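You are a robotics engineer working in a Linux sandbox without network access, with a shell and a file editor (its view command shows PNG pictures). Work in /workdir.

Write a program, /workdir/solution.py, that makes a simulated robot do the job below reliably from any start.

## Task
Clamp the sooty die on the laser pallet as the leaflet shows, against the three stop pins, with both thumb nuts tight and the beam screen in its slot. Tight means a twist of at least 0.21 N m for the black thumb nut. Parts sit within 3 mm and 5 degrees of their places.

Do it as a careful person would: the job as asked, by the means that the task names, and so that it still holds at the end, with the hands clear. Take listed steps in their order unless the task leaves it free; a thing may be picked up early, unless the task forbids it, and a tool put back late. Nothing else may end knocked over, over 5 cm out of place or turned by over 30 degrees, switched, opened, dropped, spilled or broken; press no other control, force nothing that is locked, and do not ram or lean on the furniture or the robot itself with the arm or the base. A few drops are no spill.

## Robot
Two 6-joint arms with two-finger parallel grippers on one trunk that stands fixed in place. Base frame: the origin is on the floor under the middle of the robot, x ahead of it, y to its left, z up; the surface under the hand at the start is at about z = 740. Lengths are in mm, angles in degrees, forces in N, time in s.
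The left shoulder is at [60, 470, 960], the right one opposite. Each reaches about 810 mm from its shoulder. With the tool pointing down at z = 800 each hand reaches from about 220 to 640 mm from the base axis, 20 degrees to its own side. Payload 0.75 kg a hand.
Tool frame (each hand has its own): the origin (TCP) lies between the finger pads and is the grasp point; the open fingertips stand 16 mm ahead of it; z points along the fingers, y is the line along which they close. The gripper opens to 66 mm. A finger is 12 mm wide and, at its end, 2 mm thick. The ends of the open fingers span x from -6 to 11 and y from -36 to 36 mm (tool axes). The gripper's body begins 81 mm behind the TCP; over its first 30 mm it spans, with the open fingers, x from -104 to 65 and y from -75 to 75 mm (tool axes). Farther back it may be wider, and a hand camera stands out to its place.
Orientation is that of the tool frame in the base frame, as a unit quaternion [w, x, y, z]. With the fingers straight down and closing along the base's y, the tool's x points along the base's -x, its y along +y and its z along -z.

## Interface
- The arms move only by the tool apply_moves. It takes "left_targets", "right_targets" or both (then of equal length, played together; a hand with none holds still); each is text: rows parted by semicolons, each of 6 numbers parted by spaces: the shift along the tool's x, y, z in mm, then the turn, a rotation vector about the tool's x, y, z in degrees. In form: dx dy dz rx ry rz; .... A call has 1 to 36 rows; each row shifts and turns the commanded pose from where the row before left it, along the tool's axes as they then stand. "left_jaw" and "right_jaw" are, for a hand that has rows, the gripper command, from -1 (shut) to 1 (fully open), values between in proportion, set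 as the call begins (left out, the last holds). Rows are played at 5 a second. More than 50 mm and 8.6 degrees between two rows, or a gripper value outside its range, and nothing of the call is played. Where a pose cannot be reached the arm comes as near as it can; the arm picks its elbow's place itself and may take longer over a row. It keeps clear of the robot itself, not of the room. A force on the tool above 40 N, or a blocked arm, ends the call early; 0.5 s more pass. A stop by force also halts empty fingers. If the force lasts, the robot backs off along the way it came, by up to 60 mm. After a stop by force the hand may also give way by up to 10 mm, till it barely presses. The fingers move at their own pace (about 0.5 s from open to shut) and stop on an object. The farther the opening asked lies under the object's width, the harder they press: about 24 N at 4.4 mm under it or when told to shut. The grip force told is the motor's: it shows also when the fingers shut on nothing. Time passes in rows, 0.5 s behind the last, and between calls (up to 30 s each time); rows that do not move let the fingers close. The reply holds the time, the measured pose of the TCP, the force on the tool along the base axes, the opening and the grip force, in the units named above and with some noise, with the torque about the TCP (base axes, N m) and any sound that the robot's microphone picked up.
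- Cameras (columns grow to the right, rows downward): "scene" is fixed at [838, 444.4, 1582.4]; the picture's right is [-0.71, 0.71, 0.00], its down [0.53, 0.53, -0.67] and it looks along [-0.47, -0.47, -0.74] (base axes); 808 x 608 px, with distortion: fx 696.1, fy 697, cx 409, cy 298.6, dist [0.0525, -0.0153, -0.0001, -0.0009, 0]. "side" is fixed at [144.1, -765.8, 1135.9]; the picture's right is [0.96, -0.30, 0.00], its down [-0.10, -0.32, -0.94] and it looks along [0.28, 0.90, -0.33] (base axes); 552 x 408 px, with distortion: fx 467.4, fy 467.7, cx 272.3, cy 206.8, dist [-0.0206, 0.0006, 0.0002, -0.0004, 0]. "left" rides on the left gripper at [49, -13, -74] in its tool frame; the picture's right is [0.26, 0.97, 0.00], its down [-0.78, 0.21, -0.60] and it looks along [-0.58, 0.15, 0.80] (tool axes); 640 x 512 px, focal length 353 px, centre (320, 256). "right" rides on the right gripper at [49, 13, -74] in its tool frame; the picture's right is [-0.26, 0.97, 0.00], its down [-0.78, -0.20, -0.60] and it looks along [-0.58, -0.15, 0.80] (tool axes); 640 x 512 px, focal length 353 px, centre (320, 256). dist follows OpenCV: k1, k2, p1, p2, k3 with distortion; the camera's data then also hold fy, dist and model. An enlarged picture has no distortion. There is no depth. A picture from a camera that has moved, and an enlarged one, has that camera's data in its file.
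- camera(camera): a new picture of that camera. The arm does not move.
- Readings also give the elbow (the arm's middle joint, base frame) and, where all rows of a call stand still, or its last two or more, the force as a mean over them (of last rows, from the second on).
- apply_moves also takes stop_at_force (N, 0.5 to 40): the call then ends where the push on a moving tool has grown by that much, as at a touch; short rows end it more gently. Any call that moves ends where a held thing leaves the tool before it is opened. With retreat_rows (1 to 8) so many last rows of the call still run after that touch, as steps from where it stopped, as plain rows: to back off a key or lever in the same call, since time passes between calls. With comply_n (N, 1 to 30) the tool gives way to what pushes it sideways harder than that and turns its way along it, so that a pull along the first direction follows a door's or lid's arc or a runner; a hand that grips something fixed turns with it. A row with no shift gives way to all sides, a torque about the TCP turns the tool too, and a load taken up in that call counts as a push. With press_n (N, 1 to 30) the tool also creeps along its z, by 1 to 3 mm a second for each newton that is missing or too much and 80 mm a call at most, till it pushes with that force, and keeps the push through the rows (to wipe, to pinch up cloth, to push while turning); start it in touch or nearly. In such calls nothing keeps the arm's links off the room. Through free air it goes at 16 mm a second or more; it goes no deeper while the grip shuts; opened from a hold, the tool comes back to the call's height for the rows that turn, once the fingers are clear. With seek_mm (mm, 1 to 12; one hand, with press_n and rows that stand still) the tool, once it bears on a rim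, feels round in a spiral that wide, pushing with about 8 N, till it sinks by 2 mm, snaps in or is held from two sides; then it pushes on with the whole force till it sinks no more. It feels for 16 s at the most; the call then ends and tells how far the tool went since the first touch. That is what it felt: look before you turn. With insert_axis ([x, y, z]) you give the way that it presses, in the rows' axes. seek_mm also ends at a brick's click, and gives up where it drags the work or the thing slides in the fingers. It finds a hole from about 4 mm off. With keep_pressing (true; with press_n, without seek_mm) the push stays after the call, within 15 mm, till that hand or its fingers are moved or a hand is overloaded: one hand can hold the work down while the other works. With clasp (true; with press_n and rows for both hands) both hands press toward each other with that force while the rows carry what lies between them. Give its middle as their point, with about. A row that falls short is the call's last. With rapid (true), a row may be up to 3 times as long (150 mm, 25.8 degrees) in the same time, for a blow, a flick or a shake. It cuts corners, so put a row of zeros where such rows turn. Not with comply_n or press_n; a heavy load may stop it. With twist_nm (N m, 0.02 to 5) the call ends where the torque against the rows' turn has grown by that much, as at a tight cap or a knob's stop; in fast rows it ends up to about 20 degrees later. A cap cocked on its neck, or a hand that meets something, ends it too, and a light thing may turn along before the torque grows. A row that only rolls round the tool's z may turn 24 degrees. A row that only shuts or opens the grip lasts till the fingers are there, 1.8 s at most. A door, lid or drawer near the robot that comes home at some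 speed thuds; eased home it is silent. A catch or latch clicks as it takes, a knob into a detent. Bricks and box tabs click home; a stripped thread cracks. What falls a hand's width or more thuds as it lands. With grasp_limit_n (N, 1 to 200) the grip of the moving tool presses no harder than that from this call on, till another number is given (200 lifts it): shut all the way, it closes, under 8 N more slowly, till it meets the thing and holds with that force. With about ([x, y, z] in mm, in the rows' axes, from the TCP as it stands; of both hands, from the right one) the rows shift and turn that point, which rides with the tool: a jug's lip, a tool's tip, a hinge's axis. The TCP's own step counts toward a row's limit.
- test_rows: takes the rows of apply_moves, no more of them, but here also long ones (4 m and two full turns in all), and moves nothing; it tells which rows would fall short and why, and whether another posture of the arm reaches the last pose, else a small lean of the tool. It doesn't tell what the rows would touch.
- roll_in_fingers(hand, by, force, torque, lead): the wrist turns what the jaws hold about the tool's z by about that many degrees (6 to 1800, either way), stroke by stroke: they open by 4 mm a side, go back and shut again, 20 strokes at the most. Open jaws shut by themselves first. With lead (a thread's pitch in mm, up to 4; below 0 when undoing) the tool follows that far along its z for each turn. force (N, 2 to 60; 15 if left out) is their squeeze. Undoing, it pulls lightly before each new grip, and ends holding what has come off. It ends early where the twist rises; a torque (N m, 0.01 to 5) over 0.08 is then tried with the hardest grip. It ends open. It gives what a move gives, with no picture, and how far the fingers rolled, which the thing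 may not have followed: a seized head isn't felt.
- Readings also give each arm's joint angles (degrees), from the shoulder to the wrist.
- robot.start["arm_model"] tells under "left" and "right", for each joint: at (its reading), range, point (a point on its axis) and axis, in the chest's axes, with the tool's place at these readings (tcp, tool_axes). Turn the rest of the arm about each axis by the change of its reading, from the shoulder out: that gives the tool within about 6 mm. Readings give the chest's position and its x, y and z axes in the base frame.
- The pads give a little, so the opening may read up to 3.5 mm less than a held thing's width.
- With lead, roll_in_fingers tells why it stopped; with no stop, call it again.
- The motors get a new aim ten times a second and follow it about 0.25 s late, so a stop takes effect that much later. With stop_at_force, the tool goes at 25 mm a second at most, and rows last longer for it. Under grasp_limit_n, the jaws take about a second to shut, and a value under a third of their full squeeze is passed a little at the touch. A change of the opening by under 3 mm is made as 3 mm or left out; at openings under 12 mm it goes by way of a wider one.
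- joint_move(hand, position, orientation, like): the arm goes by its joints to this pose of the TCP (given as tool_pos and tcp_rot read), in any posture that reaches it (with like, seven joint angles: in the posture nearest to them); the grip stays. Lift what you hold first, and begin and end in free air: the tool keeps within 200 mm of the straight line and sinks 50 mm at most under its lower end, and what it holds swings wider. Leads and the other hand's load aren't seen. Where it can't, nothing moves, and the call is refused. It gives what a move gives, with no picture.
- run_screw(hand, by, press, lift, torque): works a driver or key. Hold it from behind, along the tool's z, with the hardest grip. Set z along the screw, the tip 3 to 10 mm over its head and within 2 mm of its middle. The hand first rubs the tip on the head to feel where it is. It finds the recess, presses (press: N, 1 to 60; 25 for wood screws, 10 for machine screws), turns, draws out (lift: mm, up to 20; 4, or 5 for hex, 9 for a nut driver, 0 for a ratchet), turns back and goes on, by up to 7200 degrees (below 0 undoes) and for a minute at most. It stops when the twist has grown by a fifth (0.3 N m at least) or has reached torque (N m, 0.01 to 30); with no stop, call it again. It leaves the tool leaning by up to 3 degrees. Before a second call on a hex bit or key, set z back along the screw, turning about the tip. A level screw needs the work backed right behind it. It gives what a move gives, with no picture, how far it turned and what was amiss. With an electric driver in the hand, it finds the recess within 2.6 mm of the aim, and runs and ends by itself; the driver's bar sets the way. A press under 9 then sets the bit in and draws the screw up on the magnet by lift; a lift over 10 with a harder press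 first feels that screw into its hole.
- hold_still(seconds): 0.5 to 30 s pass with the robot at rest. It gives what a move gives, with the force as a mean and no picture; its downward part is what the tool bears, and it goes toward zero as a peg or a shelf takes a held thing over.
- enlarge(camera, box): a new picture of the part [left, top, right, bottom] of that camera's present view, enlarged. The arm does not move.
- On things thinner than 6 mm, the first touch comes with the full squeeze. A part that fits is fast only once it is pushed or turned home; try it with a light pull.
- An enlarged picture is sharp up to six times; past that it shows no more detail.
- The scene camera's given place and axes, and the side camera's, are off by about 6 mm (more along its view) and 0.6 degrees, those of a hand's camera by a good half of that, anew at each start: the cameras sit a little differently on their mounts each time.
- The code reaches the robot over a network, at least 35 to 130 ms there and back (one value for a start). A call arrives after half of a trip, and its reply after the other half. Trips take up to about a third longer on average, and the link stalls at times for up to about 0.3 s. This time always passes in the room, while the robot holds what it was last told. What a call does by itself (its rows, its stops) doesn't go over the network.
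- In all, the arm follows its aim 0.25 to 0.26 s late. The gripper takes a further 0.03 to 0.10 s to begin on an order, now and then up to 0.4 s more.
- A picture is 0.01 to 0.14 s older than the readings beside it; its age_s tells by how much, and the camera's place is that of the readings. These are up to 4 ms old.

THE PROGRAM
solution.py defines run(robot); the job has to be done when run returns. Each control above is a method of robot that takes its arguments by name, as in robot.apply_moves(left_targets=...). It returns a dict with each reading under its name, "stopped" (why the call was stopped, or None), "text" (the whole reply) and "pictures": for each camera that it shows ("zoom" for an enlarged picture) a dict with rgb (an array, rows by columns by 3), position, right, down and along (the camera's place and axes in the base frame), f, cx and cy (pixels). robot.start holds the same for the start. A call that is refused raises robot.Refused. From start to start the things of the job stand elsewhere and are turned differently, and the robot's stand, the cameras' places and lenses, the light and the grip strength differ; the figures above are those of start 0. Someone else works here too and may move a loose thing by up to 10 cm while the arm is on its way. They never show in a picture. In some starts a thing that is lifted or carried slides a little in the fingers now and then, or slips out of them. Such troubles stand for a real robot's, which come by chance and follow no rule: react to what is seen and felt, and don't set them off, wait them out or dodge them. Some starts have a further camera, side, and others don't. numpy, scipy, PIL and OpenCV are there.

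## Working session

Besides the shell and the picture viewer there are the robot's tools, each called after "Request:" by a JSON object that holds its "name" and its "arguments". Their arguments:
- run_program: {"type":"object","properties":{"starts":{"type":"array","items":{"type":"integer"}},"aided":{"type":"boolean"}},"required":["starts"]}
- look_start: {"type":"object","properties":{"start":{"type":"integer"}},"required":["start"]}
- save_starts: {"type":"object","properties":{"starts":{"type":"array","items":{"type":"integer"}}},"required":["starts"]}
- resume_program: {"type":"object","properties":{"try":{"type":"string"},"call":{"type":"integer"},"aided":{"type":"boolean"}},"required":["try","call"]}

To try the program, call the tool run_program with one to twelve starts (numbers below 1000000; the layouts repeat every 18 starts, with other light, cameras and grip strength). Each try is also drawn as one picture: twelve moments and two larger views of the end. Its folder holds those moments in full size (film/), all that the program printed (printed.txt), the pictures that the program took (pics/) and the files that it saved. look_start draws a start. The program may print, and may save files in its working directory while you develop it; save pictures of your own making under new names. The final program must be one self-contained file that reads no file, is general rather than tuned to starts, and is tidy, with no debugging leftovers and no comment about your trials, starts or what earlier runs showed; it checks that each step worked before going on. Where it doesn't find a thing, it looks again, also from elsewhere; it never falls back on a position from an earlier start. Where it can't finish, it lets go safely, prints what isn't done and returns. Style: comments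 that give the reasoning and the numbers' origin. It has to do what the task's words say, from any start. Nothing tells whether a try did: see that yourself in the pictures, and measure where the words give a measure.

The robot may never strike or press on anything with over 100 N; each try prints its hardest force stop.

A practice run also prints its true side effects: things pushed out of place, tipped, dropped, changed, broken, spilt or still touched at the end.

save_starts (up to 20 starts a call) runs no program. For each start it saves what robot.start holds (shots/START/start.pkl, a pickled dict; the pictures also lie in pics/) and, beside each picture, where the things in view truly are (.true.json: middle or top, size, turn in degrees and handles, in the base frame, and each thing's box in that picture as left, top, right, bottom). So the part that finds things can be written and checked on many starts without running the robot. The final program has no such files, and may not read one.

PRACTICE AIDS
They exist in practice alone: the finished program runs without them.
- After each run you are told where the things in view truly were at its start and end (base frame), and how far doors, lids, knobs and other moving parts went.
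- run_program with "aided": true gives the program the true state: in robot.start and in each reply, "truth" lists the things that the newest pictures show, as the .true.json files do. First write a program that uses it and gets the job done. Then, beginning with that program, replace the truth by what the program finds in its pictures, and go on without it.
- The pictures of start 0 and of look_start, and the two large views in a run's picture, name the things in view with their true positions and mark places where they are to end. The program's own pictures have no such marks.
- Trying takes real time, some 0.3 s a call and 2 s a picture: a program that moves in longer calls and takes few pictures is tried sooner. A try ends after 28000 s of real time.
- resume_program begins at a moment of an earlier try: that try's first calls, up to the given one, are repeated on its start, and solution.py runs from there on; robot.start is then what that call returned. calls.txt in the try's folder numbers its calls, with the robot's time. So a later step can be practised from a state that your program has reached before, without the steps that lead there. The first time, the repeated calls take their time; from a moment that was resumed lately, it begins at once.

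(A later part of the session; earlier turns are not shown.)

Request:
{"name": "run_program", "arguments": {"starts": [0,1,2,3,4,7,8,11,12,13,15,17]}}

```text
start 0: the program ran to its end; ended at 1706 s after 1025 calls; force stops 0; side effects: none; picture: runs/016_start0/film.png
truly, at the start (base frame, mm): stop pin middle [491.0, 292.0, 771.0], turned -36.0 degrees; stop pin middle [424.0, 274.0, 771.0], turned -54.0 degrees; stop pin middle [462.0, 203.0, 771.0], turned -90.0 degrees; sooty die middle [399.0, -154.0, 761.0], turned 73.0 degrees; rest bar middle [454.0, 337.0, 762.0], turned -117.0 degrees; heel post middle [427.0, 237.0, 779.0], turned -55.0 degrees; strap clamp middle [310.0, -65.0, 766.0], turned -90.0 degrees; rest bar middle [355.0, 389.0, 750.0], turned 165.0 degrees; heel post middle [390.0, 359.0, 767.0], turned 8.0 degrees; strap clamp middle [310.0, -198.0, 766.0], turned -90.0 degrees; beam screen middle [472.0, -198.0, 787.0], turned -90.0 degrees; black thumb nut middle [274.0, 183.0, 759.0], turned -128.0 degrees; black thumb nut middle [325.0, 90.0, 759.0], turned -14.0 degrees; laser pallet middle [424.0, 30.0, 794.0], turned -90.0 degrees; cream kit board middle [382.0, 30.0, 754.0], turned -90.0 degrees
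truly, at the end (base frame, mm): stop pin middle [424.0, 81.0, 779.0], turned 56.0 degrees; stop pin middle [457.0, 55.0, 779.0], turned -11.0 degrees; stop pin middle [457.0, 6.0, 779.0], turned 146.0 degrees; sooty die middle [425.0, 31.0, 797.0], turned 90.0 degrees; rest bar middle [423.0, 6.0, 777.0], turned -90.0 degrees; heel post middle [424.0, -69.0, 786.0], turned -155.0 degrees; strap clamp middle [424.0, 102.0, 812.0], turned 90.0 degrees; rest bar middle [423.0, 54.0, 777.0], turned -90.0 degrees; heel post middle [424.0, 130.0, 786.0], turned 78.0 degrees; strap clamp middle [424.0, -41.0, 812.0], turned -89.0 degrees; beam screen middle [476.0, 31.0, 794.0], turned -90.0 degrees; black thumb nut middle [424.0, -40.0, 825.0], turned -55.0 degrees; black thumb nut middle [424.0, 100.0, 825.0], turned -51.0 degrees; blue t-shirt middle [593.0, -471.0, 786.0], its own corners (two of the hem, then the upper outer ends) [[636.0, -373.0, 742.0], [618.0, -405.0, 741.0], [554.0, -374.0, 771.0], [568.0, -375.0, 744.0]], the middle of its top edge [572.0, -529.0, 819.0], 12% lying open
Trouble: the rest bar at (0, -24) on the pallet does not go in
Trouble: the beam screen lies otherwise than thought
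Done: all parts seen in place, both nuts tight.

start 1: the program ran to its end; ended at 1989 s after 1075 calls; force stops 5, the hardest at 40 N; side effects: none; picture: runs/016_start1/film.png
truly, at the start (base frame, mm): stop pin middle [552.0, 440.0, 759.0], turned 62.0 degrees; stop pin middle [483.0, 396.0, 771.0], turned -93.0 degrees; stop pin middle [461.0, 268.0, 771.0], turned -35.0 degrees; sooty die middle [446.0, -100.0, 761.0], turned 149.0 degrees; rest bar middle [426.0, 309.0, 762.0], turned 175.0 degrees; heel post middle [423.0, 357.0, 779.0], turned 89.0 degrees; strap clamp middle [360.0, -15.0, 766.0], turned -90.0 degrees; rest bar middle [372.0, 378.0, 762.0], turned -118.0 degrees; heel post middle [497.0, 452.0, 767.0], turned 1.0 degrees; strap clamp middle [360.0, -148.0, 766.0], turned -90.0 degrees; beam screen middle [522.0, -148.0, 787.0], turned -90.0 degrees; black thumb nut middle [399.0, 234.0, 759.0], turned -154.0 degrees; black thumb nut middle [337.0, 108.0, 759.0], turned 51.0 degrees; laser pallet middle [474.0, 80.0, 794.0], turned -90.0 degrees; cream kit board middle [432.0, 80.0, 754.0], turned -90.0 degrees; pallet leaflet middle [710.0, 108.0, 873.0], turned -92.0 degrees
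truly, at the end (base frame, mm): stop pin middle [479.0, 126.0, 779.0], turned 148.0 degrees; stop pin middle [513.0, 99.0, 779.0], turned 80.0 degrees; stop pin middle [514.0, 52.0, 779.0], turned 170.0 degrees; sooty die middle [482.0, 76.0, 797.0], turned 91.0 degrees; rest bar middle [479.0, 99.0, 777.0], turned 92.0 degrees; heel post middle [478.0, 174.0, 787.0], turned 161.0 degrees; strap clamp middle [478.0, 147.0, 812.0], turned 91.0 degrees; rest bar middle [481.0, 51.0, 777.0], turned 92.0 degrees; heel post middle [484.0, -26.0, 786.0], turned -48.0 degrees; strap clamp middle [482.0, 3.0, 812.0], turned -85.0 degrees; beam screen middle [523.0, -149.0, 787.0], turned -90.0 degrees; black thumb nut middle [478.0, 144.0, 825.0], turned -37.0 degrees; black thumb nut middle [483.0, 5.0, 825.0], turned 4.0 degrees; blue t-shirt middle [643.0, -421.0, 786.0], its own corners (two of the hem, then the upper outer ends) [[686.0, -323.0, 742.0], [667.0, -355.0, 741.0], [603.0, -324.0, 771.0], [617.0, -325.0, 744.0]], the middle of its top edge [622.0, -480.0, 819.0], 12% lying open
Trouble: the die at (0, 0) on the pallet does not go in
Trouble: the left arm was stopped: stopped in row 6 (left hand): the held thing left the tool; the commanded pose is now the measured one
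Trouble: the thumb nut lies otherwise than thought
Trouble: the left arm was stopped: stopped in row 4 (left hand): the held thing left the tool; the commanded pose is now the measured one
Trouble: the fingers did not get the thumb nut
Trouble: the fingers did not get the thumb nut
Giving up: a thumb nut does not get tight
Not done: the beam screen at (52, 0) on the pallet is not in place; a thumb nut is not tight; a thumb nut is not tight

start 2: the program ran to its end; ended at 1750 s after 985 calls; force stops 0; side effects: none; picture: runs/016_start2/film.png
truly, at the start (base frame, mm): stop pin middle [503.0, 345.0, 759.0], turned 63.0 degrees; stop pin middle [555.0, 249.0, 759.0], turned 136.0 degrees; stop pin middle [531.0, 133.0, 771.0], turned 6.0 degrees; sooty die middle [439.0, -269.0, 761.0], turned 20.0 degrees; rest bar middle [355.0, 327.0, 746.0], turned 9.0 degrees; heel post middle [547.0, 357.0, 767.0], turned -130.0 degrees; strap clamp middle [360.0, -115.0, 766.0], turned -90.0 degrees; rest bar middle [426.0, 192.0, 762.0], turned 158.0 degrees; heel post middle [453.0, 316.0, 767.0], turned -160.0 degrees; strap clamp middle [360.0, -248.0, 766.0], turned -90.0 degrees; beam screen middle [522.0, -248.0, 787.0], turned -90.0 degrees; black thumb nut middle [316.0, 115.0, 759.0], turned 59.0 degrees; black thumb nut middle [319.0, 4.0, 759.0], turned -96.0 degrees; laser pallet middle [474.0, -20.0, 794.0], turned -90.0 degrees; cream kit board middle [432.0, -20.0, 754.0], turned -90.0 degrees
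truly, at the end (base frame, mm): stop pin middle [502.0, 8.0, 779.0], turned -10.0 degrees; stop pin middle [469.0, 34.0, 779.0], turned 16.0 degrees; stop pin middle [503.0, -40.0, 779.0], turned 91.0 degrees; sooty die middle [469.0, -17.0, 797.0], turned -86.0 degrees; rest bar middle [470.0, -41.0, 777.0], turned -89.0 degrees; heel post middle [472.0, -116.0, 786.0], turned 107.0 degrees; strap clamp middle [472.0, -88.0, 812.0], turned -89.0 degrees; rest bar middle [470.0, 7.0, 777.0], turned 91.0 degrees; heel post middle [468.0, 83.0, 786.0], turned -71.0 degrees; strap clamp middle [468.0, 55.0, 812.0], turned 90.0 degrees; beam screen middle [522.0, -16.0, 794.0], turned -89.0 degrees; black thumb nut middle [468.0, 53.0, 825.0], turned -93.0 degrees; black thumb nut middle [471.0, -87.0, 825.0], turned 44.0 degrees; blue t-shirt middle [643.0, -521.0, 786.0], its own corners (two of the hem, then the upper outer ends) [[686.0, -423.0, 742.0], [667.0, -455.0, 741.0], [603.0, -424.0, 771.0], [617.0, -425.0, 744.0]], the middle of its top edge [622.0, -580.0, 819.0], 12% lying open
Trouble: the stop pin lies otherwise than thought
Trouble: the left arm was stopped: stopped in row 18 (left hand): the arm was blocked; the commanded pose is now the measured one
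Done: all parts seen in place, both nuts tight.

start 3: the program ran to its end; ended at 1826 s after 1056 calls; force stops 0; side effects: lp screen is still touched; picture: runs/016_start3/film.png
truly, at the start (base frame, mm): stop pin middle [481.0, 463.0, 759.0], turned 59.0 degrees; stop pin middle [442.0, 348.0, 771.0], turned 109.0 degrees; stop pin middle [462.0, 253.0, 771.0], turned -90.0 degrees; sooty die middle [394.0, -148.0, 761.0], turned -90.0 degrees; rest bar middle [368.0, 456.0, 750.0], turned 142.0 degrees; heel post middle [421.0, 458.0, 767.0], turned 159.0 degrees; strap clamp middle [310.0, -15.0, 766.0], turned -90.0 degrees; rest bar middle [370.0, 337.0, 762.0], turned -13.0 degrees; heel post middle [454.0, 291.0, 779.0], turned -37.0 degrees; strap clamp middle [310.0, -148.0, 766.0], turned -90.0 degrees; beam screen middle [472.0, -148.0, 787.0], turned -90.0 degrees; black thumb nut middle [271.0, 218.0, 759.0], turned -18.0 degrees; black thumb nut middle [313.0, 136.0, 759.0], turned 113.0 degrees; laser pallet middle [424.0, 80.0, 794.0], turned -90.0 degrees; cream kit board middle [382.0, 80.0, 754.0], turned -90.0 degrees; pallet leaflet middle [694.0, -20.0, 873.0], turned -99.0 degrees
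truly, at the end (base frame, mm): stop pin middle [457.0, 103.0, 779.0], turned 57.0 degrees; stop pin middle [425.0, 129.0, 779.0], turned -162.0 degrees; stop pin middle [458.0, 54.0, 779.0], turned 18.0 degrees; sooty die middle [425.0, 79.0, 797.0], turned -90.0 degrees; rest bar middle [425.0, 103.0, 777.0], turned 90.0 degrees; heel post middle [425.0, -21.0, 787.0], turned 110.0 degrees; strap clamp middle [424.0, 150.0, 812.0], turned 90.0 degrees; rest bar middle [425.0, 54.0, 777.0], turned -90.0 degrees; heel post middle [425.0, 178.0, 786.0], turned 33.0 degrees; strap clamp middle [425.0, 6.0, 812.0], turned -89.0 degrees; beam screen middle [307.0, 432.0, 982.0], turned 1.0 degrees; black thumb nut middle [425.0, 9.0, 825.0], turned 13.0 degrees; black thumb nut middle [425.0, 149.0, 825.0], turned 78.0 degrees; blue t-shirt middle [593.0, -421.0, 786.0], its own corners (two of the hem, then the upper outer ends) [[636.0, -323.0, 742.0], [618.0, -355.0, 741.0], [554.0, -324.0, 771.0], [568.0, -325.0, 744.0]], the middle of its top edge [572.0, -479.0, 819.0], 12% lying open
Trouble: the beam screen lies otherwise than thought
Trouble: the beam screen lies otherwise than thought
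Trouble: the beam screen at (52, 0) on the pallet does not go in
Trouble: the beam screen is not seen in the fingers
Trouble: the beam screen is not seen in the fingers
Trouble: the beam screen is not seen in the fingers
Trouble: the beam screen is not seen in the fingers
Trouble: the beam screen is not seen in the fingers
Trouble: the beam screen is not seen in the fingers
Giving up: no hand can bring the beam screen at (52, 0) on the pallet
Not done: the beam screen at (52, 0) on the pallet is not in place

start 4: the program ran to its end; ended at 1373 s after 1040 calls; force stops 0; side effects: none; picture: runs/016_start4/film.png
truly, at the start (base frame, mm): stop pin middle [478.0, 380.0, 771.0], turned 61.0 degrees; stop pin middle [581.0, 343.0, 748.0], turned -93.0 degrees; stop pin middle [546.0, 253.0, 771.0], turned -46.0 degrees; sooty die middle [444.0, -148.0, 761.0], turned -90.0 degrees; rest bar middle [408.0, 356.0, 762.0], turned 38.0 degrees; heel post middle [548.0, 446.0, 767.0], turned 66.0 degrees; strap clamp middle [360.0, -15.0, 766.0], turned -90.0 degrees; rest bar middle [388.0, 308.0, 762.0], turned -80.0 degrees; heel post middle [505.0, 463.0, 767.0], turned -28.0 degrees; strap clamp middle [360.0, -148.0, 766.0], turned -90.0 degrees; beam screen middle [522.0, -148.0, 787.0], turned -90.0 degrees; black thumb nut middle [346.0, 228.0, 759.0], turned -122.0 degrees; black thumb nut middle [371.0, 161.0, 759.0], turned -132.0 degrees; laser pallet middle [474.0, 80.0, 794.0], turned -90.0 degrees; cream kit board middle [432.0, 80.0, 754.0], turned -90.0 degrees
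truly, at the end (base frame, mm): stop pin middle [508.0, 104.0, 780.0], turned -11.0 degrees; stop pin middle [475.0, 131.0, 779.0], turned -123.0 degrees; stop pin middle [508.0, 56.0, 780.0], turned -124.0 degrees; sooty die middle [477.0, 81.0, 797.0], turned -90.0 degrees; rest bar middle [474.0, 56.0, 777.0], turned 90.0 degrees; heel post middle [548.0, 446.0, 767.0], turned 66.0 degrees; strap clamp middle [360.0, -15.0, 766.0], turned -90.0 degrees; rest bar middle [474.0, 104.0, 777.0], turned -90.0 degrees; heel post middle [505.0, 463.0, 767.0], turned -28.0 degrees; strap clamp middle [360.0, -148.0, 766.0], turned -90.0 degrees; beam screen middle [522.0, -148.0, 787.0], turned -90.0 degrees; black thumb nut middle [346.0, 228.0, 759.0], turned -122.0 degrees; black thumb nut middle [371.0, 161.0, 759.0], turned -132.0 degrees; blue t-shirt middle [643.0, -421.0, 786.0], its own corners (two of the hem, then the upper outer ends) [[686.0, -323.0, 742.0], [668.0, -355.0, 741.0], [604.0, -324.0, 771.0], [618.0, -325.0, 744.0]], the middle of its top edge [622.0, -479.0, 819.0], 12% lying open
Trouble: the rest bar at (0, -24) on the pallet does not go in
Giving up: the die at (0, 0) on the pallet keeps going wrong
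Not done: the die at (0, 0) on the pallet is not in place; the heel post at (0, 100) on the pallet is not in place; the heel post at (0, -100) on the pallet is not in place; the strap clamp at (0, 72) on the pallet is not in place; the strap clamp at (0, -72) on the pallet is not in place; the thumb nut at (0, 70) on the pallet is not in place; the thumb nut at (0, -70) on the pallet is not in place; the beam screen at (52, 0) on the pallet is not in place; a thumb nut is not tight; a thumb nut is not tight

start 7: the program ran to its end; ended at 2730 s after 1560 calls; force stops 12, the hardest at 40 N; side effects: none; picture: runs/016_start7/film.png
truly, at the start (base frame, mm): stop pin middle [544.0, 408.0, 759.0], turned 21.0 degrees; stop pin middle [504.0, 363.0, 759.0], turned -100.0 degrees; stop pin middle [526.0, 207.0, 771.0], turned -118.0 degrees; sooty die middle [444.0, -198.0, 761.0], turned -90.0 degrees; rest bar middle [443.0, 382.0, 750.0], turned 180.0 degrees; heel post middle [379.0, 298.0, 779.0], turned 0.0 degrees; strap clamp middle [360.0, -65.0, 766.0], turned -90.0 degrees; rest bar middle [416.0, 251.0, 762.0], turned -173.0 degrees; heel post middle [481.0, 258.0, 779.0], turned 75.0 degrees; strap clamp middle [360.0, -198.0, 766.0], turned -90.0 degrees; beam screen middle [522.0, -198.0, 787.0], turned -90.0 degrees; black thumb nut middle [376.0, 137.0, 759.0], turned -101.0 degrees; black thumb nut middle [281.0, 80.0, 747.0], turned 73.0 degrees; cream kit board middle [432.0, 30.0, 754.0], turned -90.0 degrees; laser pallet middle [474.0, 30.0, 794.0], turned -90.0 degrees
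truly, at the end (base frame, mm): stop pin middle [505.0, 11.0, 779.0], turned 14.0 degrees; stop pin middle [502.0, 59.0, 779.0], turned -54.0 degrees; stop pin middle [468.0, 84.0, 779.0], turned -30.0 degrees; sooty die middle [472.0, 32.0, 797.0], turned -87.0 degrees; rest bar middle [469.0, 57.0, 777.0], turned -87.0 degrees; heel post middle [466.0, 133.0, 787.0], turned 73.0 degrees; strap clamp middle [466.0, 105.0, 812.0], turned 92.0 degrees; rest bar middle [472.0, 9.0, 777.0], turned 93.0 degrees; heel post middle [476.0, -67.0, 786.0], turned 138.0 degrees; strap clamp middle [474.0, -38.0, 812.0], turned -86.0 degrees; beam screen middle [522.0, 36.0, 794.0], turned -87.0 degrees; black thumb nut middle [467.0, 103.0, 825.0], turned -78.0 degrees; black thumb nut middle [474.0, -37.0, 825.0], turned 146.0 degrees; blue t-shirt middle [643.0, -471.0, 786.0], its own corners (two of the hem, then the upper outer ends) [[686.0, -373.0, 742.0], [667.0, -405.0, 741.0], [603.0, -374.0, 771.0], [617.0, -375.0, 744.0]], the middle of its top edge [622.0, -530.0, 819.0], 12% lying open
Trouble: the rest bar is not where it was
Trouble: the die lies otherwise than thought
Trouble: the beam screen lies otherwise than thought
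Done: all parts seen in place, both nuts tight.

start 8: the program ran to its end; ended at 1834 s after 1066 calls; force stops 0; side effects: none; picture: runs/016_start8/film.png
truly, at the start (base frame, mm): stop pin middle [521.0, 453.0, 759.0], turned -17.0 degrees; stop pin middle [486.0, 436.0, 771.0], turned 122.0 degrees; stop pin middle [462.0, 303.0, 771.0], turned -90.0 degrees; sooty die middle [394.0, -98.0, 761.0], turned -90.0 degrees; rest bar middle [360.0, 459.0, 759.0], turned 162.0 degrees; heel post middle [319.0, 369.0, 779.0], turned 121.0 degrees; strap clamp middle [310.0, 35.0, 766.0], turned -90.0 degrees; rest bar middle [434.0, 325.0, 762.0], turned 3.0 degrees; heel post middle [365.0, 341.0, 779.0], turned -90.0 degrees; strap clamp middle [310.0, -98.0, 766.0], turned -90.0 degrees; beam screen middle [472.0, -98.0, 787.0], turned -90.0 degrees; black thumb nut middle [270.0, 210.0, 759.0], turned 123.0 degrees; black thumb nut middle [292.0, 117.0, 759.0], turned -32.0 degrees; laser pallet middle [424.0, 130.0, 794.0], turned -90.0 degrees; cream kit board middle [382.0, 130.0, 754.0], turned -90.0 degrees; pallet leaflet middle [660.0, 27.0, 873.0], turned -88.0 degrees
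truly, at the end (base frame, mm): stop pin middle [457.0, 153.0, 779.0], turned -11.0 degrees; stop pin middle [457.0, 105.0, 779.0], turned 124.0 degrees; stop pin middle [424.0, 181.0, 779.0], turned -1.0 degrees; sooty die middle [425.0, 131.0, 797.0], turned 90.0 degrees; rest bar middle [424.0, 154.0, 777.0], turned 90.0 degrees; heel post middle [425.0, 29.0, 787.0], turned -138.0 degrees; strap clamp middle [424.0, 201.0, 812.0], turned 90.0 degrees; rest bar middle [424.0, 105.0, 777.0], turned 90.0 degrees; heel post middle [424.0, 229.0, 787.0], turned -20.0 degrees; strap clamp middle [425.0, 57.0, 812.0], turned -89.0 degrees; beam screen middle [476.0, 129.0, 794.0], turned 90.0 degrees; black thumb nut middle [424.0, 60.0, 825.0], turned 43.0 degrees; black thumb nut middle [424.0, 200.0, 825.0], turned 74.0 degrees; blue t-shirt middle [593.0, -371.0, 786.0], its own corners (two of the hem, then the upper outer ends) [[636.0, -273.0, 742.0], [617.0, -305.0, 741.0], [553.0, -274.0, 771.0], [567.0, -275.0, 744.0]], the middle of its top edge [572.0, -430.0, 819.0], 12% lying open; laser pallet middle [424.0, 130.0, 794.0], turned -90.0 degrees; cream kit board middle [382.0, 130.0, 754.0], turned -90.0 degrees
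Trouble: the rest bar is not where it was
Trouble: the rest bar is not where it was set down
Trouble: the beam screen lies otherwise than thought
Trouble: the beam screen lies otherwise than thought
Done: all parts seen in place, both nuts tight.

start 11: the program ran to its end; ended at 1417 s after 1026 calls; force stops 0; side effects: none; picture: runs/016_start11/film.png
truly, at the start (base frame, mm): stop pin middle [563.0, 321.0, 759.0], turned -42.0 degrees; stop pin middle [485.0, 282.0, 771.0], turned 77.0 degrees; stop pin middle [574.0, 217.0, 748.0], turned -90.0 degrees; sooty die middle [435.0, -274.0, 761.0], turned 92.0 degrees; rest bar middle [372.0, 300.0, 762.0], turned -90.0 degrees; heel post middle [421.0, 357.0, 767.0], turned -61.0 degrees; strap clamp middle [360.0, -65.0, 766.0], turned -90.0 degrees; rest bar middle [364.0, 387.0, 750.0], turned 64.0 degrees; heel post middle [365.0, 271.0, 779.0], turned 81.0 degrees; strap clamp middle [360.0, -198.0, 766.0], turned -90.0 degrees; beam screen middle [522.0, -198.0, 787.0], turned -90.0 degrees; black thumb nut middle [298.0, 128.0, 753.0], turned -95.0 degrees; black thumb nut middle [301.0, -16.0, 753.0], turned -93.0 degrees; cream kit board middle [432.0, 30.0, 754.0], turned -90.0 degrees; laser pallet middle [474.0, 30.0, 794.0], turned -90.0 degrees; blue t-shirt middle [643.0, -471.0, 786.0], its own corners (two of the hem, then the upper outer ends) [[686.0, -373.0, 742.0], [667.0, -405.0, 741.0], [603.0, -374.0, 771.0], [617.0, -375.0, 744.0]], the middle of its top edge [622.0, -530.0, 819.0], 12% lying open
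truly, at the end (base frame, mm): stop pin middle [508.0, 54.0, 780.0], turned 146.0 degrees; stop pin middle [508.0, 5.0, 780.0], turned -146.0 degrees; stop pin middle [475.0, 81.0, 779.0], turned -169.0 degrees; sooty die middle [477.0, 31.0, 797.0], turned 90.0 degrees; rest bar middle [474.0, 6.0, 777.0], turned 90.0 degrees; heel post middle [421.0, 357.0, 767.0], turned -61.0 degrees; strap clamp middle [360.0, -65.0, 766.0], turned -90.0 degrees; rest bar middle [474.0, 54.0, 777.0], turned -90.0 degrees; heel post middle [365.0, 271.0, 779.0], turned 81.0 degrees; strap clamp middle [360.0, -198.0, 766.0], turned -90.0 degrees; beam screen middle [522.0, -198.0, 787.0], turned -90.0 degrees; black thumb nut middle [298.0, 128.0, 753.0], turned -95.0 degrees; black thumb nut middle [301.0, -16.0, 753.0], turned -93.0 degrees; blue t-shirt middle [643.0, -471.0, 786.0], its own corners (two of the hem, then the upper outer ends) [[686.0, -373.0, 742.0], [667.0, -405.0, 741.0], [603.0, -374.0, 771.0], [617.0, -375.0, 744.0]], the middle of its top edge [622.0, -530.0, 819.0], 12% lying open
Trouble: the rest bar at (0, -24) on the pallet does not go in
Giving up: the die at (0, 0) on the pallet keeps going wrong
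Not done: the die at (0, 0) on the pallet is not in place; the heel post at (0, 100) on the pallet is not in place; the heel post at (0, -100) on the pallet is not in place; the strap clamp at (0, 72) on the pallet is not in place; the strap clamp at (0, -72) on the pallet is not in place; the thumb nut at (0, 70) on the pallet is not in place; the thumb nut at (0, -70) on the pallet is not in place; the beam screen at (52, 0) on the pallet is not in place; a thumb nut is not tight; a thumb nut is not tight

start 12: the program ran to its end; ended at 2428 s after 1291 calls; force stops 0; side effects: none; picture: runs/016_start12/film.png
truly, at the start (base frame, mm): stop pin middle [562.0, 315.0, 771.0], turned -90.0 degrees; stop pin middle [639.0, 259.0, 748.0], turned 86.0 degrees; stop pin middle [512.0, 175.0, 771.0], turned -69.0 degrees; sooty die middle [496.0, -249.0, 761.0], turned 146.0 degrees; rest bar middle [514.0, 239.0, 762.0], turned 174.0 degrees; heel post middle [605.0, 350.0, 767.0], turned -29.0 degrees; strap clamp middle [410.0, -65.0, 766.0], turned -90.0 degrees; rest bar middle [436.0, 364.0, 758.0], turned -27.0 degrees; heel post middle [478.0, 334.0, 779.0], turned 132.0 degrees; strap clamp middle [410.0, -198.0, 766.0], turned -90.0 degrees; beam screen middle [572.0, -198.0, 787.0], turned -90.0 degrees; black thumb nut middle [410.0, 115.0, 759.0], turned -90.0 degrees; black thumb nut middle [367.0, 26.0, 759.0], turned -173.0 degrees; cream kit board middle [482.0, 30.0, 754.0], turned -90.0 degrees; laser pallet middle [524.0, 30.0, 794.0], turned -90.0 degrees
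truly, at the end (base frame, mm): stop pin middle [558.0, 5.0, 779.0], turned 161.0 degrees; stop pin middle [525.0, 80.0, 779.0], turned 79.0 degrees; stop pin middle [558.0, 53.0, 779.0], turned -167.0 degrees; sooty die middle [526.0, 30.0, 797.0], turned 90.0 degrees; rest bar middle [524.0, 5.0, 777.0], turned -90.0 degrees; heel post middle [525.0, -70.0, 786.0], turned 179.0 degrees; strap clamp middle [525.0, 101.0, 812.0], turned 92.0 degrees; rest bar middle [525.0, 53.0, 777.0], turned -90.0 degrees; heel post middle [525.0, 129.0, 787.0], turned 172.0 degrees; strap clamp middle [525.0, -42.0, 812.0], turned -89.0 degrees; beam screen middle [577.0, 29.0, 794.0], turned -90.0 degrees; black thumb nut middle [525.0, -41.0, 825.0], turned -161.0 degrees; black thumb nut middle [525.0, 99.0, 825.0], turned 7.0 degrees; laser pallet middle [525.0, 29.0, 794.0], turned -90.0 degrees; cream kit board middle [482.0, 30.0, 754.0], turned -90.0 degrees; pallet leaflet middle [797.0, -2.0, 873.0], turned -84.0 degrees
Trouble: the heel post is not seen in the fingers
Trouble: the left arm was stopped: stopped in row 11 (left hand): the held thing left the tool; the commanded pose is now the measured one
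Trouble: the thumb nut is not where it was
Trouble: the beam screen lies otherwise than thought
Trouble: the left hand finds no free way
Trouble: the left hand finds no free way
Trouble: the left hand finds no free way
Done: all parts seen in place, both nuts tight.

start 13: the program ran to its end; ended at 2133 s after 1167 calls; force stops 0; side effects: lp screen is still touched; picture: runs/016_start13/film.png
truly, at the start (base frame, mm): stop pin middle [493.0, 375.0, 771.0], turned 9.0 degrees; stop pin middle [447.0, 292.0, 771.0], turned -44.0 degrees; stop pin middle [432.0, 251.0, 771.0], turned 23.0 degrees; sooty die middle [394.0, -148.0, 761.0], turned -90.0 degrees; rest bar middle [358.0, 373.0, 762.0], turned -5.0 degrees; heel post middle [487.0, 421.0, 767.0], turned 177.0 degrees; strap clamp middle [310.0, -15.0, 766.0], turned -90.0 degrees; rest bar middle [414.0, 350.0, 762.0], turned 21.0 degrees; heel post middle [538.0, 293.0, 749.0], turned 96.0 degrees; strap clamp middle [310.0, -148.0, 766.0], turned -90.0 degrees; beam screen middle [472.0, -148.0, 787.0], turned -90.0 degrees; black thumb nut middle [312.0, 206.0, 759.0], turned -86.0 degrees; black thumb nut middle [275.0, 101.0, 759.0], turned -177.0 degrees; laser pallet middle [424.0, 80.0, 794.0], turned -90.0 degrees; cream kit board middle [382.0, 80.0, 754.0], turned -90.0 degrees; pallet leaflet middle [706.0, 27.0, 873.0], turned -75.0 degrees
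truly, at the end (base frame, mm): stop pin middle [421.0, 135.0, 779.0], turned 100.0 degrees; stop pin middle [453.0, 107.0, 779.0], turned -39.0 degrees; stop pin middle [452.0, 59.0, 780.0], turned 122.0 degrees; sooty die middle [421.0, 85.0, 797.0], turned -90.0 degrees; rest bar middle [420.0, 108.0, 777.0], turned -91.0 degrees; heel post middle [422.0, 183.0, 786.0], turned -114.0 degrees; strap clamp middle [421.0, 155.0, 812.0], turned 88.0 degrees; rest bar middle [419.0, 60.0, 777.0], turned -91.0 degrees; heel post middle [416.0, -16.0, 786.0], turned 163.0 degrees; strap clamp middle [418.0, 12.0, 812.0], turned -94.0 degrees; beam screen middle [477.0, -152.0, 818.0], turned -96.0 degrees; black thumb nut middle [421.0, 154.0, 825.0], turned 62.0 degrees; black thumb nut middle [418.0, 14.0, 825.0], turned 120.0 degrees; laser pallet middle [419.0, 84.0, 794.0], turned -91.0 degrees; cream kit board middle [381.0, 81.0, 754.0], turned -90.0 degrees; blue t-shirt middle [593.0, -421.0, 786.0], its own corners (two of the hem, then the upper outer ends) [[636.0, -323.0, 742.0], [617.0, -355.0, 741.0], [553.0, -324.0, 771.0], [567.0, -325.0, 744.0]], the middle of its top edge [572.0, -480.0, 819.0], 12% lying open
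Trouble: the rest bar is not where it was
Trouble: the left arm was stopped: stopped in row 19 (left hand): the arm was blocked (hand on something outside); the commanded pose is now the measured one
Trouble: the left arm was stopped: stopped in row 19 (left hand): the arm was blocked; the commanded pose is now the measured one
Trouble: the left arm was stopped: stopped in row 4 (left hand): the held thing left the tool; the commanded pose is now the measured one
Trouble: the beam screen lies otherwise than thought
Trouble: the beam screen lies otherwise than thought
Trouble: the beam screen is not seen in the fingers
Trouble: the beam screen is not seen in the fingers
Trouble: the beam screen is not seen in the fingers
Trouble: the beam screen is not seen in the fingers
Trouble: the beam screen is not seen in the fingers
Trouble: the beam screen is not seen in the fingers
Trouble: the beam screen is not seen in the fingers
Trouble: the beam screen is not seen in the fingers
Trouble: the beam screen is not seen in the fingers
Trouble: the beam screen is not seen in the fingers
Trouble: the beam screen is not seen in the fingers
Trouble: the beam screen is not seen in the fingers
Trouble: the beam screen is not seen in the fingers
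Trouble: the beam screen is not seen in the fingers
Giving up: the beam screen at (52, 0) on the pallet keeps going wrong
Trouble: the beam screen is not seen in the fingers
Trouble: the beam screen is not seen in the fingers
Trouble: the beam screen is not seen in the fingers
Not done: the beam screen at (52, 0) on the pallet is not in place

start 15: the program ran to its end; ended at 1715 s after 1127 calls; force stops 0; side effects: none; picture: runs/016_start15/film.png
truly, at the start (base frame, mm): stop pin middle [545.0, 459.0, 759.0], turned -116.0 degrees; stop pin middle [621.0, 391.0, 759.0], turned 106.0 degrees; stop pin middle [562.0, 253.0, 771.0], turned -90.0 degrees; sooty die middle [476.0, -136.0, 761.0], turned 102.0 degrees; rest bar middle [487.0, 353.0, 762.0], turned 118.0 degrees; heel post middle [589.0, 429.0, 767.0], turned 158.0 degrees; strap clamp middle [410.0, -15.0, 766.0], turned -90.0 degrees; rest bar middle [465.0, 416.0, 750.0], turned 82.0 degrees; heel post middle [616.0, 343.0, 767.0], turned -129.0 degrees; strap clamp middle [410.0, -148.0, 766.0], turned -90.0 degrees; beam screen middle [572.0, -148.0, 787.0], turned -90.0 degrees; black thumb nut middle [410.0, 219.0, 759.0], turned 109.0 degrees; black thumb nut middle [393.0, 97.0, 759.0], turned -171.0 degrees; cream kit board middle [482.0, 80.0, 754.0], turned -90.0 degrees; laser pallet middle [524.0, 80.0, 794.0], turned -90.0 degrees
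truly, at the end (base frame, mm): stop pin middle [525.0, 130.0, 779.0], turned 12.0 degrees; stop pin middle [558.0, 55.0, 779.0], turned 124.0 degrees; stop pin middle [558.0, 103.0, 779.0], turned -33.0 degrees; sooty die middle [526.0, 79.0, 797.0], turned 90.0 degrees; rest bar middle [524.0, 55.0, 777.0], turned 90.0 degrees; heel post middle [525.0, 179.0, 787.0], turned -132.0 degrees; strap clamp middle [524.0, 151.0, 812.0], turned 90.0 degrees; rest bar middle [524.0, 103.0, 777.0], turned 91.0 degrees; heel post middle [525.0, -21.0, 787.0], turned -169.0 degrees; strap clamp middle [524.0, 6.0, 812.0], turned -89.0 degrees; beam screen middle [572.0, -148.0, 787.0], turned -90.0 degrees; black thumb nut middle [525.0, 9.0, 829.0], turned 166.0 degrees; black thumb nut middle [524.0, 149.0, 833.0], turned 1.0 degrees
Trouble: the fingers did not get the thumb nut
Trouble: the fingers did not get the thumb nut
Trouble: the fingers did not get the thumb nut
Giving up: a thumb nut does not get tight
Not done: the beam screen at (52, 0) on the pallet is not in place; a thumb nut is not tight; a thumb nut is not tight

start 17: the program ran to its end; ended at 1702 s after 1005 calls; force stops 0; side effects: none; picture: runs/016_start17/film.png
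truly, at the start (base frame, mm): stop pin middle [535.0, 244.0, 748.0], turned -89.0 degrees; stop pin middle [493.0, 147.0, 771.0], turned -177.0 degrees; stop pin middle [476.0, 79.0, 771.0], turned -76.0 degrees; sooty die middle [414.0, -253.0, 761.0], turned 119.0 degrees; rest bar middle [357.0, 217.0, 762.0], turned 156.0 degrees; heel post middle [417.0, 244.0, 779.0], turned -174.0 degrees; strap clamp middle [310.0, -165.0, 766.0], turned -90.0 degrees; rest bar middle [502.0, 300.0, 750.0], turned -25.0 degrees; heel post middle [437.0, 207.0, 779.0], turned 12.0 degrees; strap clamp middle [310.0, -298.0, 766.0], turned -90.0 degrees; beam screen middle [472.0, -298.0, 787.0], turned -90.0 degrees; black thumb nut middle [307.0, 63.0, 759.0], turned -111.0 degrees; black thumb nut middle [301.0, -66.0, 759.0], turned -163.0 degrees; laser pallet middle [424.0, -70.0, 794.0], turned -90.0 degrees; cream kit board middle [382.0, -70.0, 754.0], turned -90.0 degrees; pallet leaflet middle [651.0, -157.0, 873.0], turned -88.0 degrees
truly, at the end (base frame, mm): stop pin middle [424.0, -19.0, 779.0], turned -101.0 degrees; stop pin middle [457.0, -46.0, 779.0], turned 170.0 degrees; stop pin middle [457.0, -94.0, 779.0], turned -136.0 degrees; sooty die middle [425.0, -69.0, 797.0], turned 90.0 degrees; rest bar middle [423.0, -94.0, 777.0], turned 90.0 degrees; heel post middle [424.0, 30.0, 787.0], turned -82.0 degrees; strap clamp middle [423.0, -142.0, 812.0], turned -89.0 degrees; rest bar middle [424.0, -46.0, 777.0], turned 90.0 degrees; heel post middle [424.0, -170.0, 786.0], turned 82.0 degrees; strap clamp middle [424.0, 2.0, 812.0], turned 90.0 degrees; beam screen middle [475.0, -298.0, 787.0], turned -90.0 degrees; black thumb nut middle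 [424.0, -140.0, 825.0], turned -3.0 degrees; black thumb nut middle [424.0, 0.0, 825.0], turned -156.0 degrees; blue t-shirt middle [593.0, -571.0, 786.0], its own corners (two of the hem, then the upper outer ends) [[636.0, -473.0, 742.0], [617.0, -505.0, 741.0], [553.0, -474.0, 771.0], [567.0, -475.0, 744.0]], the middle of its top edge [572.0, -630.0, 819.0], 12% lying open
Trouble: the stop pin is not where it was
Trouble: the rest bar at (0, 24) on the pallet does not go in
Giving up: no hand can bring the beam screen at (52, 0) on the pallet
Not done: the beam screen at (52, 0) on the pallet is not in place
```

```bash
cd /workdir; for s in 0 1 2 3 4 7 8 11 12 13 15 17; do echo "== $s: $(tail -1 runs/016_start$s/notes.txt | cut -c1-12)"; done; grep -hE "MOVE|PLACED|TROUBLE|SWEEP|GIVE" runs/016_start0/notes.txt | cut -c1-200; grep stroke runs/016_start0/notes.txt | cut -c1-220
```

```text
== 0:  2716  200 P
== 1:  3540  215 G
== 2:  2702  197 P
== 3:  3029  214 G
== 4:  2300  212 G
== 7:  4949  275 P
== 8:  3193  224 P
== 11:  2398  234 G
== 12:  4285  425 T
== 13:  3435  258 T
== 15:  2675  236 G
== 17:  2762  205 G
  383   55 MOVE left stop pin 0.00 the stop pin at (32, 24) on the pallet [  0.37 244.05  -1.  ] [ 27.24  28.22 105.75   1.52  44.96  85.69] [ 45.82  54.9   52.11   1.34  71.63 144.49]
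  465   62 PLACED stop pin the stop pin at (32, 24) on the pallet [-0.11  0.41  0.08  0.02  0.07  0.  ]
  466   63 MOVE left stop pin 0.24 the stop pin at (32, -24) on the pallet [ 38.75 172.81  -1.  ] [ 36.73  43.22  77.52  -6.65  65.56 -41.01] [  51.28   56.24   50.22   -4.77   63.63 -147.92]
  553   68 PLACED stop pin the stop pin at (32, -24) on the pallet [ 0.21  0.13 -0.05  0.04  0.    0.  ]
  553   69 MOVE left stop pin 0.00 the stop pin at (0, 50) on the pallet [ 67.56 261.83  -1.  ] [21.98 36.21 90.25  1.02 52.52 20.79] [ 46.38  45.63  70.22   1.22  62.92 135.09]
  616   74 PLACED stop pin the stop pin at (0, 50) on the pallet [ 0.17  0.29  0.25  0.   -0.01  0.  ]
  617   74 MOVE left rest bar 1.76 the rest bar at (0, 24) on the pallet [-68.84 359.01 -21.62] [  -0.65   21.54  129.46   32.99   37.37 -133.43] [ 55.97  42.07  80.44 -21.33  47.37  68.39]
  713   80 PLACED rest bar the rest bar at (0, 24) on the pallet [-0.36 -0.02 -0.02  1.68  1.35 -0.42]
  713   80 MOVE left rest bar 0.72 the rest bar at (0, -24) on the pallet [ 30.21 306.84  -9.62] [ 17.63  25.41 113.79   4.01  29.86 -13.39] [54.4  55.2  52.06 -7.85 66.19 56.22]
  937   93 TROUBLE the rest bar at (0, -24) on the pallet does not go in
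  938   94 MOVE left rest bar 0.23 the rest bar at (0, -24) on the pallet [ -0.41 -23.51  43.46] [54.76 51.63 51.65 -8.83 69.47 56.18] [54.74 54.65 53.26 -9.14 64.86 56.84]
 1047  100 PLACED rest bar the rest bar at (0, -24) on the pallet [-0.28 -0.03 -0.47  1.21  1.35 -0.52]
 1048  100 MOVE right die 2.31 the die at (0, 0) on the pallet [ -24.42 -184.01  -11.18] [ 38.1   31.46 106.74  25.5   27.63 -56.16] [ 49.86  54.49  52.48  15.1   58.43 -46.23]
 1205  112 PLACED die None [ 2.04 -2.05  0.13  0.17 -0.07  0.35]
 1206  112 MOVE left die 0.89 the die at (0, 0) on the pallet [ 2.55  2.54 25.13] [ 45.14  43.58  74.23  19.07  47.81 -55.95] [ 45.43  43.65  74.12  19.07  47.86 -56.01]
 1280  119 PLACED die None [ 1.94 -0.45  0.07 -0.03  0.14 -0.  ]
 1281  119 MOVE left die 0.89 the die at (0, 0) on the pallet [ 0.95  2.44 25.07] [ 45.24  43.52  74.38  19.17  47.85 -56.32] [ 45.42  43.73  73.99  19.07  47.97 -56.04]
 1347  124 PLACED die None [ 2.13 -0.35  0.03 -0.02  0.15 -0.08]
 1347  124 MOVE left die 0.89 the die at (0, 0) on the pallet [ 0.85  2.63 25.03] [ 45.23  43.5   74.41  19.18  47.85 -56.42] [ 45.43  43.73  73.97  19.05  47.98 -56.01]
 1409  130 PLACED die None [ 2.15 -1.2   0.04 -0.07  0.17  0.  ]
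 1409  130 MOVE left die 0.89 the die at (0, 0) on the pallet [ 1.7   2.65 25.04] [ 45.19  43.57  74.28  19.15  47.89 -56.33] [ 45.45  43.71  74.03  19.04  47.93 -55.99]
 1482  137 PLACED die the die at (0, 0) on the pallet [ 1.41 -0.72  0.12 -0.07  0.17 -0.06]
 1483  138 MOVE left heel post 0.00 the heel post at (0, 100) on the pallet [-34.   329.17  -5.5 ] [ 18.08  21.09 121.     1.05  36.93  16.91] [ 42.35  39.05  81.75   1.28  58.06 111.03]
 1547  144 PLACED heel post the heel post at (0, 100) on the pallet [ 0.37 -0.34  0.43  0.06  0.11  0.  ]
 1549  144 MOVE left heel post 2.00 the heel post at (0, -100) on the pallet [  3.23 207.01   6.5 ] [ 43.01  25.06 117.66 -52.82  28.5   97.83] [ 50.24  56.5   52.95  25.41  48.03 -53.49]
 1625  150 PLACED heel post the heel post at (0, -100) on the pallet [ 0.14  0.4   0.23 -0.15 -0.01  0.  ]
 1626  150 MOVE left strap clamp 0.79 the strap clamp at (0, 72) on the pallet [-113.57  -94.45   -6.12] [ 63.45  54.06  57.55   5.82  58.43 -29.85] [ 47.5   45.6   64.59  -5.61  76.09 138.17]
 1696  155 PLACED strap clamp the strap clamp at (0, 72) on the pallet [-0.36 -0.62  0.22  0.68  0.99  0.11]
 1696  155 MOVE right strap clamp 0.50 the strap clamp at (0, -72) on the pallet [-113.24 -227.97   -6.12] [ 46.81  23.87 116.46   0.6   39.5  136.61] [ 49.26  50.28  55.09   0.41  74.42 139.37]
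 1786  160 PLACED strap clamp the strap clamp at (0, -72) on the pallet [-0.35  0.18  0.24 -1.46  1.47  0.16]
 1788  161 MOVE left thumb nut 0.00 the thumb nut at (0, 70) on the pallet [-99.12  60.06 -12.5 ] [54.61 37.44 91.69  1.02 49.89 53.44] [45.   39.82 70.78  1.05 68.41 43.78]
 1864  168 PLACED thumb nut the thumb nut at (0, 70) on the pallet [-0.44  0.03  0.62 -0.38  0.35  0.  ]
 1865  169 MOVE left thumb nut 0.89 the thumb nut at (0, -70) on the pallet [-150.24  153.13  -12.5 ] [  45.27   30.13  109.33   18.13   54.6  -147.38] [ 52.56  49.44  54.93   7.65  55.56 -21.33]
 1933  175 PLACED thumb nut the thumb nut at (0, -70) on the pallet [-0.33  0.27  0.13  0.1   0.23  0.  ]
 1933  175 SWEEP left 33 [-0.44 70.03 62.12] False
 2209  181 SWEEP right 33 [ -0.33 -69.73  61.63] True
 2538  191 SWEEP left 33 [-0.44 70.03 54.51] True
 2603  193 MOVE right beam screen 1.74 the beam screen at (52, 0) on the pallet [  48.47 -228.52   14.67] [ 42.99  52.97  54.09 -14.32  86.74 135.17] [ 43.02  54.41  49.61  16.42  63.07 -52.64]
 2618  195 TROUBLE the beam screen lies otherwise than thought
 2618  195 MOVE right beam screen 2.73 the beam screen at (52, 0) on the pallet [  48.45 -225.18   18.46] [ 23.    33.02  95.22  39.74  46.51 -93.4 ] [ 43.88  58.    45.39  25.48  57.55 -56.2 ]
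 2716  200 PLACED beam screen the beam screen at (52, 0) on the pallet [ 0.52 -0.01 -1.02 -0.83 -0.08  0.3 ]
 1967  176 stroke 240.00 62.72  [ 4.4 -2.9 -0.7] [-0.06, -0.12, 0.05] 28.30 [ 1.44 69.89 65.26] [-0.06  0.11 -0.17 -0.16 -0.02  0.23]
 2000  177 stroke 240.00 60.93  [ 8.6 -8.3 -0.2] [-0.02, 0.14, 0.06] 26.50 [ 0.04 69.67 63.95] [ 0.06 -0.1   0.12 -0.09 -0.19  0.43]
 2026  178 stroke 240.00 60.24  [ 9.8 -9.8 -0.1] [0.36, 0.06, 0.0] 26.20 [ 0.99 69.73 63.56] [ 0.03 -0.18  0.21 -0.2  -0.43  0.33]
 2053  178 stroke 240.00 59.21  [ 9.1 -9.8  0.5] [-0.17, 0.08, 0.04] 26.50 [ 0.41 69.63 61.46] [ 0.06  0.23 -0.33 -0.14  0.18  0.81]
 2083  179 stroke 240.00 58.53  [ 7.6 -6.6  0.3] [0.0, -0.15, -0.01] 26.50 [ 0.65 69.57 61.35] [ 0.04 -0.01 -0.01 -0.18 -0.22  0.68]
 2117  179 stroke 240.00 57.67  [ 9.6 -8.2 -0.2] [0.07, 0.08, 0.04] 26.50 [ 0.23 69.57 60.96] [ 0.08 -0.01 -0.11 -0.16  0.04  0.36]
 2147  180 stroke 240.00 57.03  [ 5.3 -5.   0.4] [-0.08, -0.18, 0.03] 27.70 [ 0.63 69.58 60.25] [ 0.06  0.06 -0.22 -0.16  0.08  0.45]
 2174  181 stroke 240.00 56.03  [ 9.5 -8.8  0.4] [0.18, 0.15, 0.06] 28.30 [ 0.62 69.74 59.14] [-0.01 -0.02 -0.06 -0.08 -0.1   0.35]
 2201  181 stroke 240.00 55.34  [ 5.5 -5.7 -0.8] [-0.08, -0.18, 0.0] 26.20 [ 0.54 69.81 58.34] [ 0.01 -0.09  0.1  -0.1  -0.34  0.37]
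 2245  183 stroke 240.00 62.78  [10.9 14.2 -1.1] [-0.15, -0.01, 0.03] 28.10 [ -0.11 -69.21  65.19] [ 0.03 -0.02  0.1   0.12 -0.19 -0.74]
 2272  183 stroke 240.00 60.82  [10.1 12.4 -0.4] [-0.07, -0.02, 0.05] 26.20 [  0.39 -70.82  64.3 ] [-0.03 -0.55  0.9  -0.2  -0.73 -0.48]
 2305  184 stroke 240.00 60.01  [ 9.8 12.1 -1.8] [-0.18, 0.04, 0.0] 26.50 [ -0.43 -69.09  63.6 ] [ 0.1  -0.42  0.62 -0.08 -0.69 -0.47]
 2338  185 stroke 240.00 59.30  [ 4.1  5.2 -5. ] [0.1, -0.25, 0.02] 26.50 [ -0.24 -69.85  60.89] [ 0.05 -0.11  0.42 -0.11 -0.45 -0.1 ]
 2363  186 stroke 240.00 58.56  [10.4 12.2 -2.9] [-0.17, 0.18, 0.03] 26.50 [ -0.35 -69.56  59.89] [ 0.08  0.01  0.25 -0.11 -0.4  -0.23]
 2392  186 stroke 240.00 57.66  [ 6.6  6.6 -0.3] [-0.06, 0.0, 0.04] 27.90 [  0.03 -70.6   60.97] [ 0.04 -0.02 -0.09 -0.25  0.19 -0.39]
 2419  187 stroke 240.00 56.82  [ 5.7  7.6 -0.1] [0.16, -0.18, 0.02] 28.10 [  0.42 -70.52  60.06] [ 0.02  0.18 -0.46 -0.26  0.47 -0.41]
 2445  188 stroke 240.00 55.90  [10.8 11.5  0.2] [-0.22, 0.31, 0.08] 26.20 [  0.12 -70.2   58.18] [ 0.01  0.15 -0.21 -0.13  0.15 -0.3 ]
 2479  189 stroke 240.00 55.23  [ 6.1  8.4 -2.5] [0.08, -0.25, 0.03] 26.20 [ -0.48 -68.66  60.98] [ 0.14 -0.12 -0.37 -0.11  0.35 -0.58]
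 2506  189 stroke 105.00 54.36 stopped in row 15 (right hand): the torque grew by the amount asked; the commanded pose is now the measured one [-1.9 -1.6  0.9] [0.16, -0.12, -0.2] 26.20 [ -0.83 -71.61  58.48] [-0.03 -0.1
 2531  190 stroke 22.50 54.77 stopped in row 6 (right hand): the torque grew by the amount asked; the commanded pose is now the measured one [ 1.   0.2 -0.3] [-0.02, 0.03, -0.13] 26.50 [  5.55 -74.51  58.22] [-0.47  0.42
 2574  192 stroke 105.00 55.87 stopped in row 15 (left hand): the torque grew by the amount asked; the commanded pose is now the measured one [ 2.8 -2.1  1.5] [0.04, 0.12, -0.1] 26.50 [-1.73 71.   58.98] [-0.09 -0.32  0.
 2597  192 stroke 15.00 55.20 stopped in row 5 (left hand): the torque grew by the amount asked; the commanded pose is now the measured one [ 4.6 -5.   3.8] [0.15, 0.16, 0.04] 26.70 [-1.93 67.16 58.39] [ 0.12  0.29 -0.48
```

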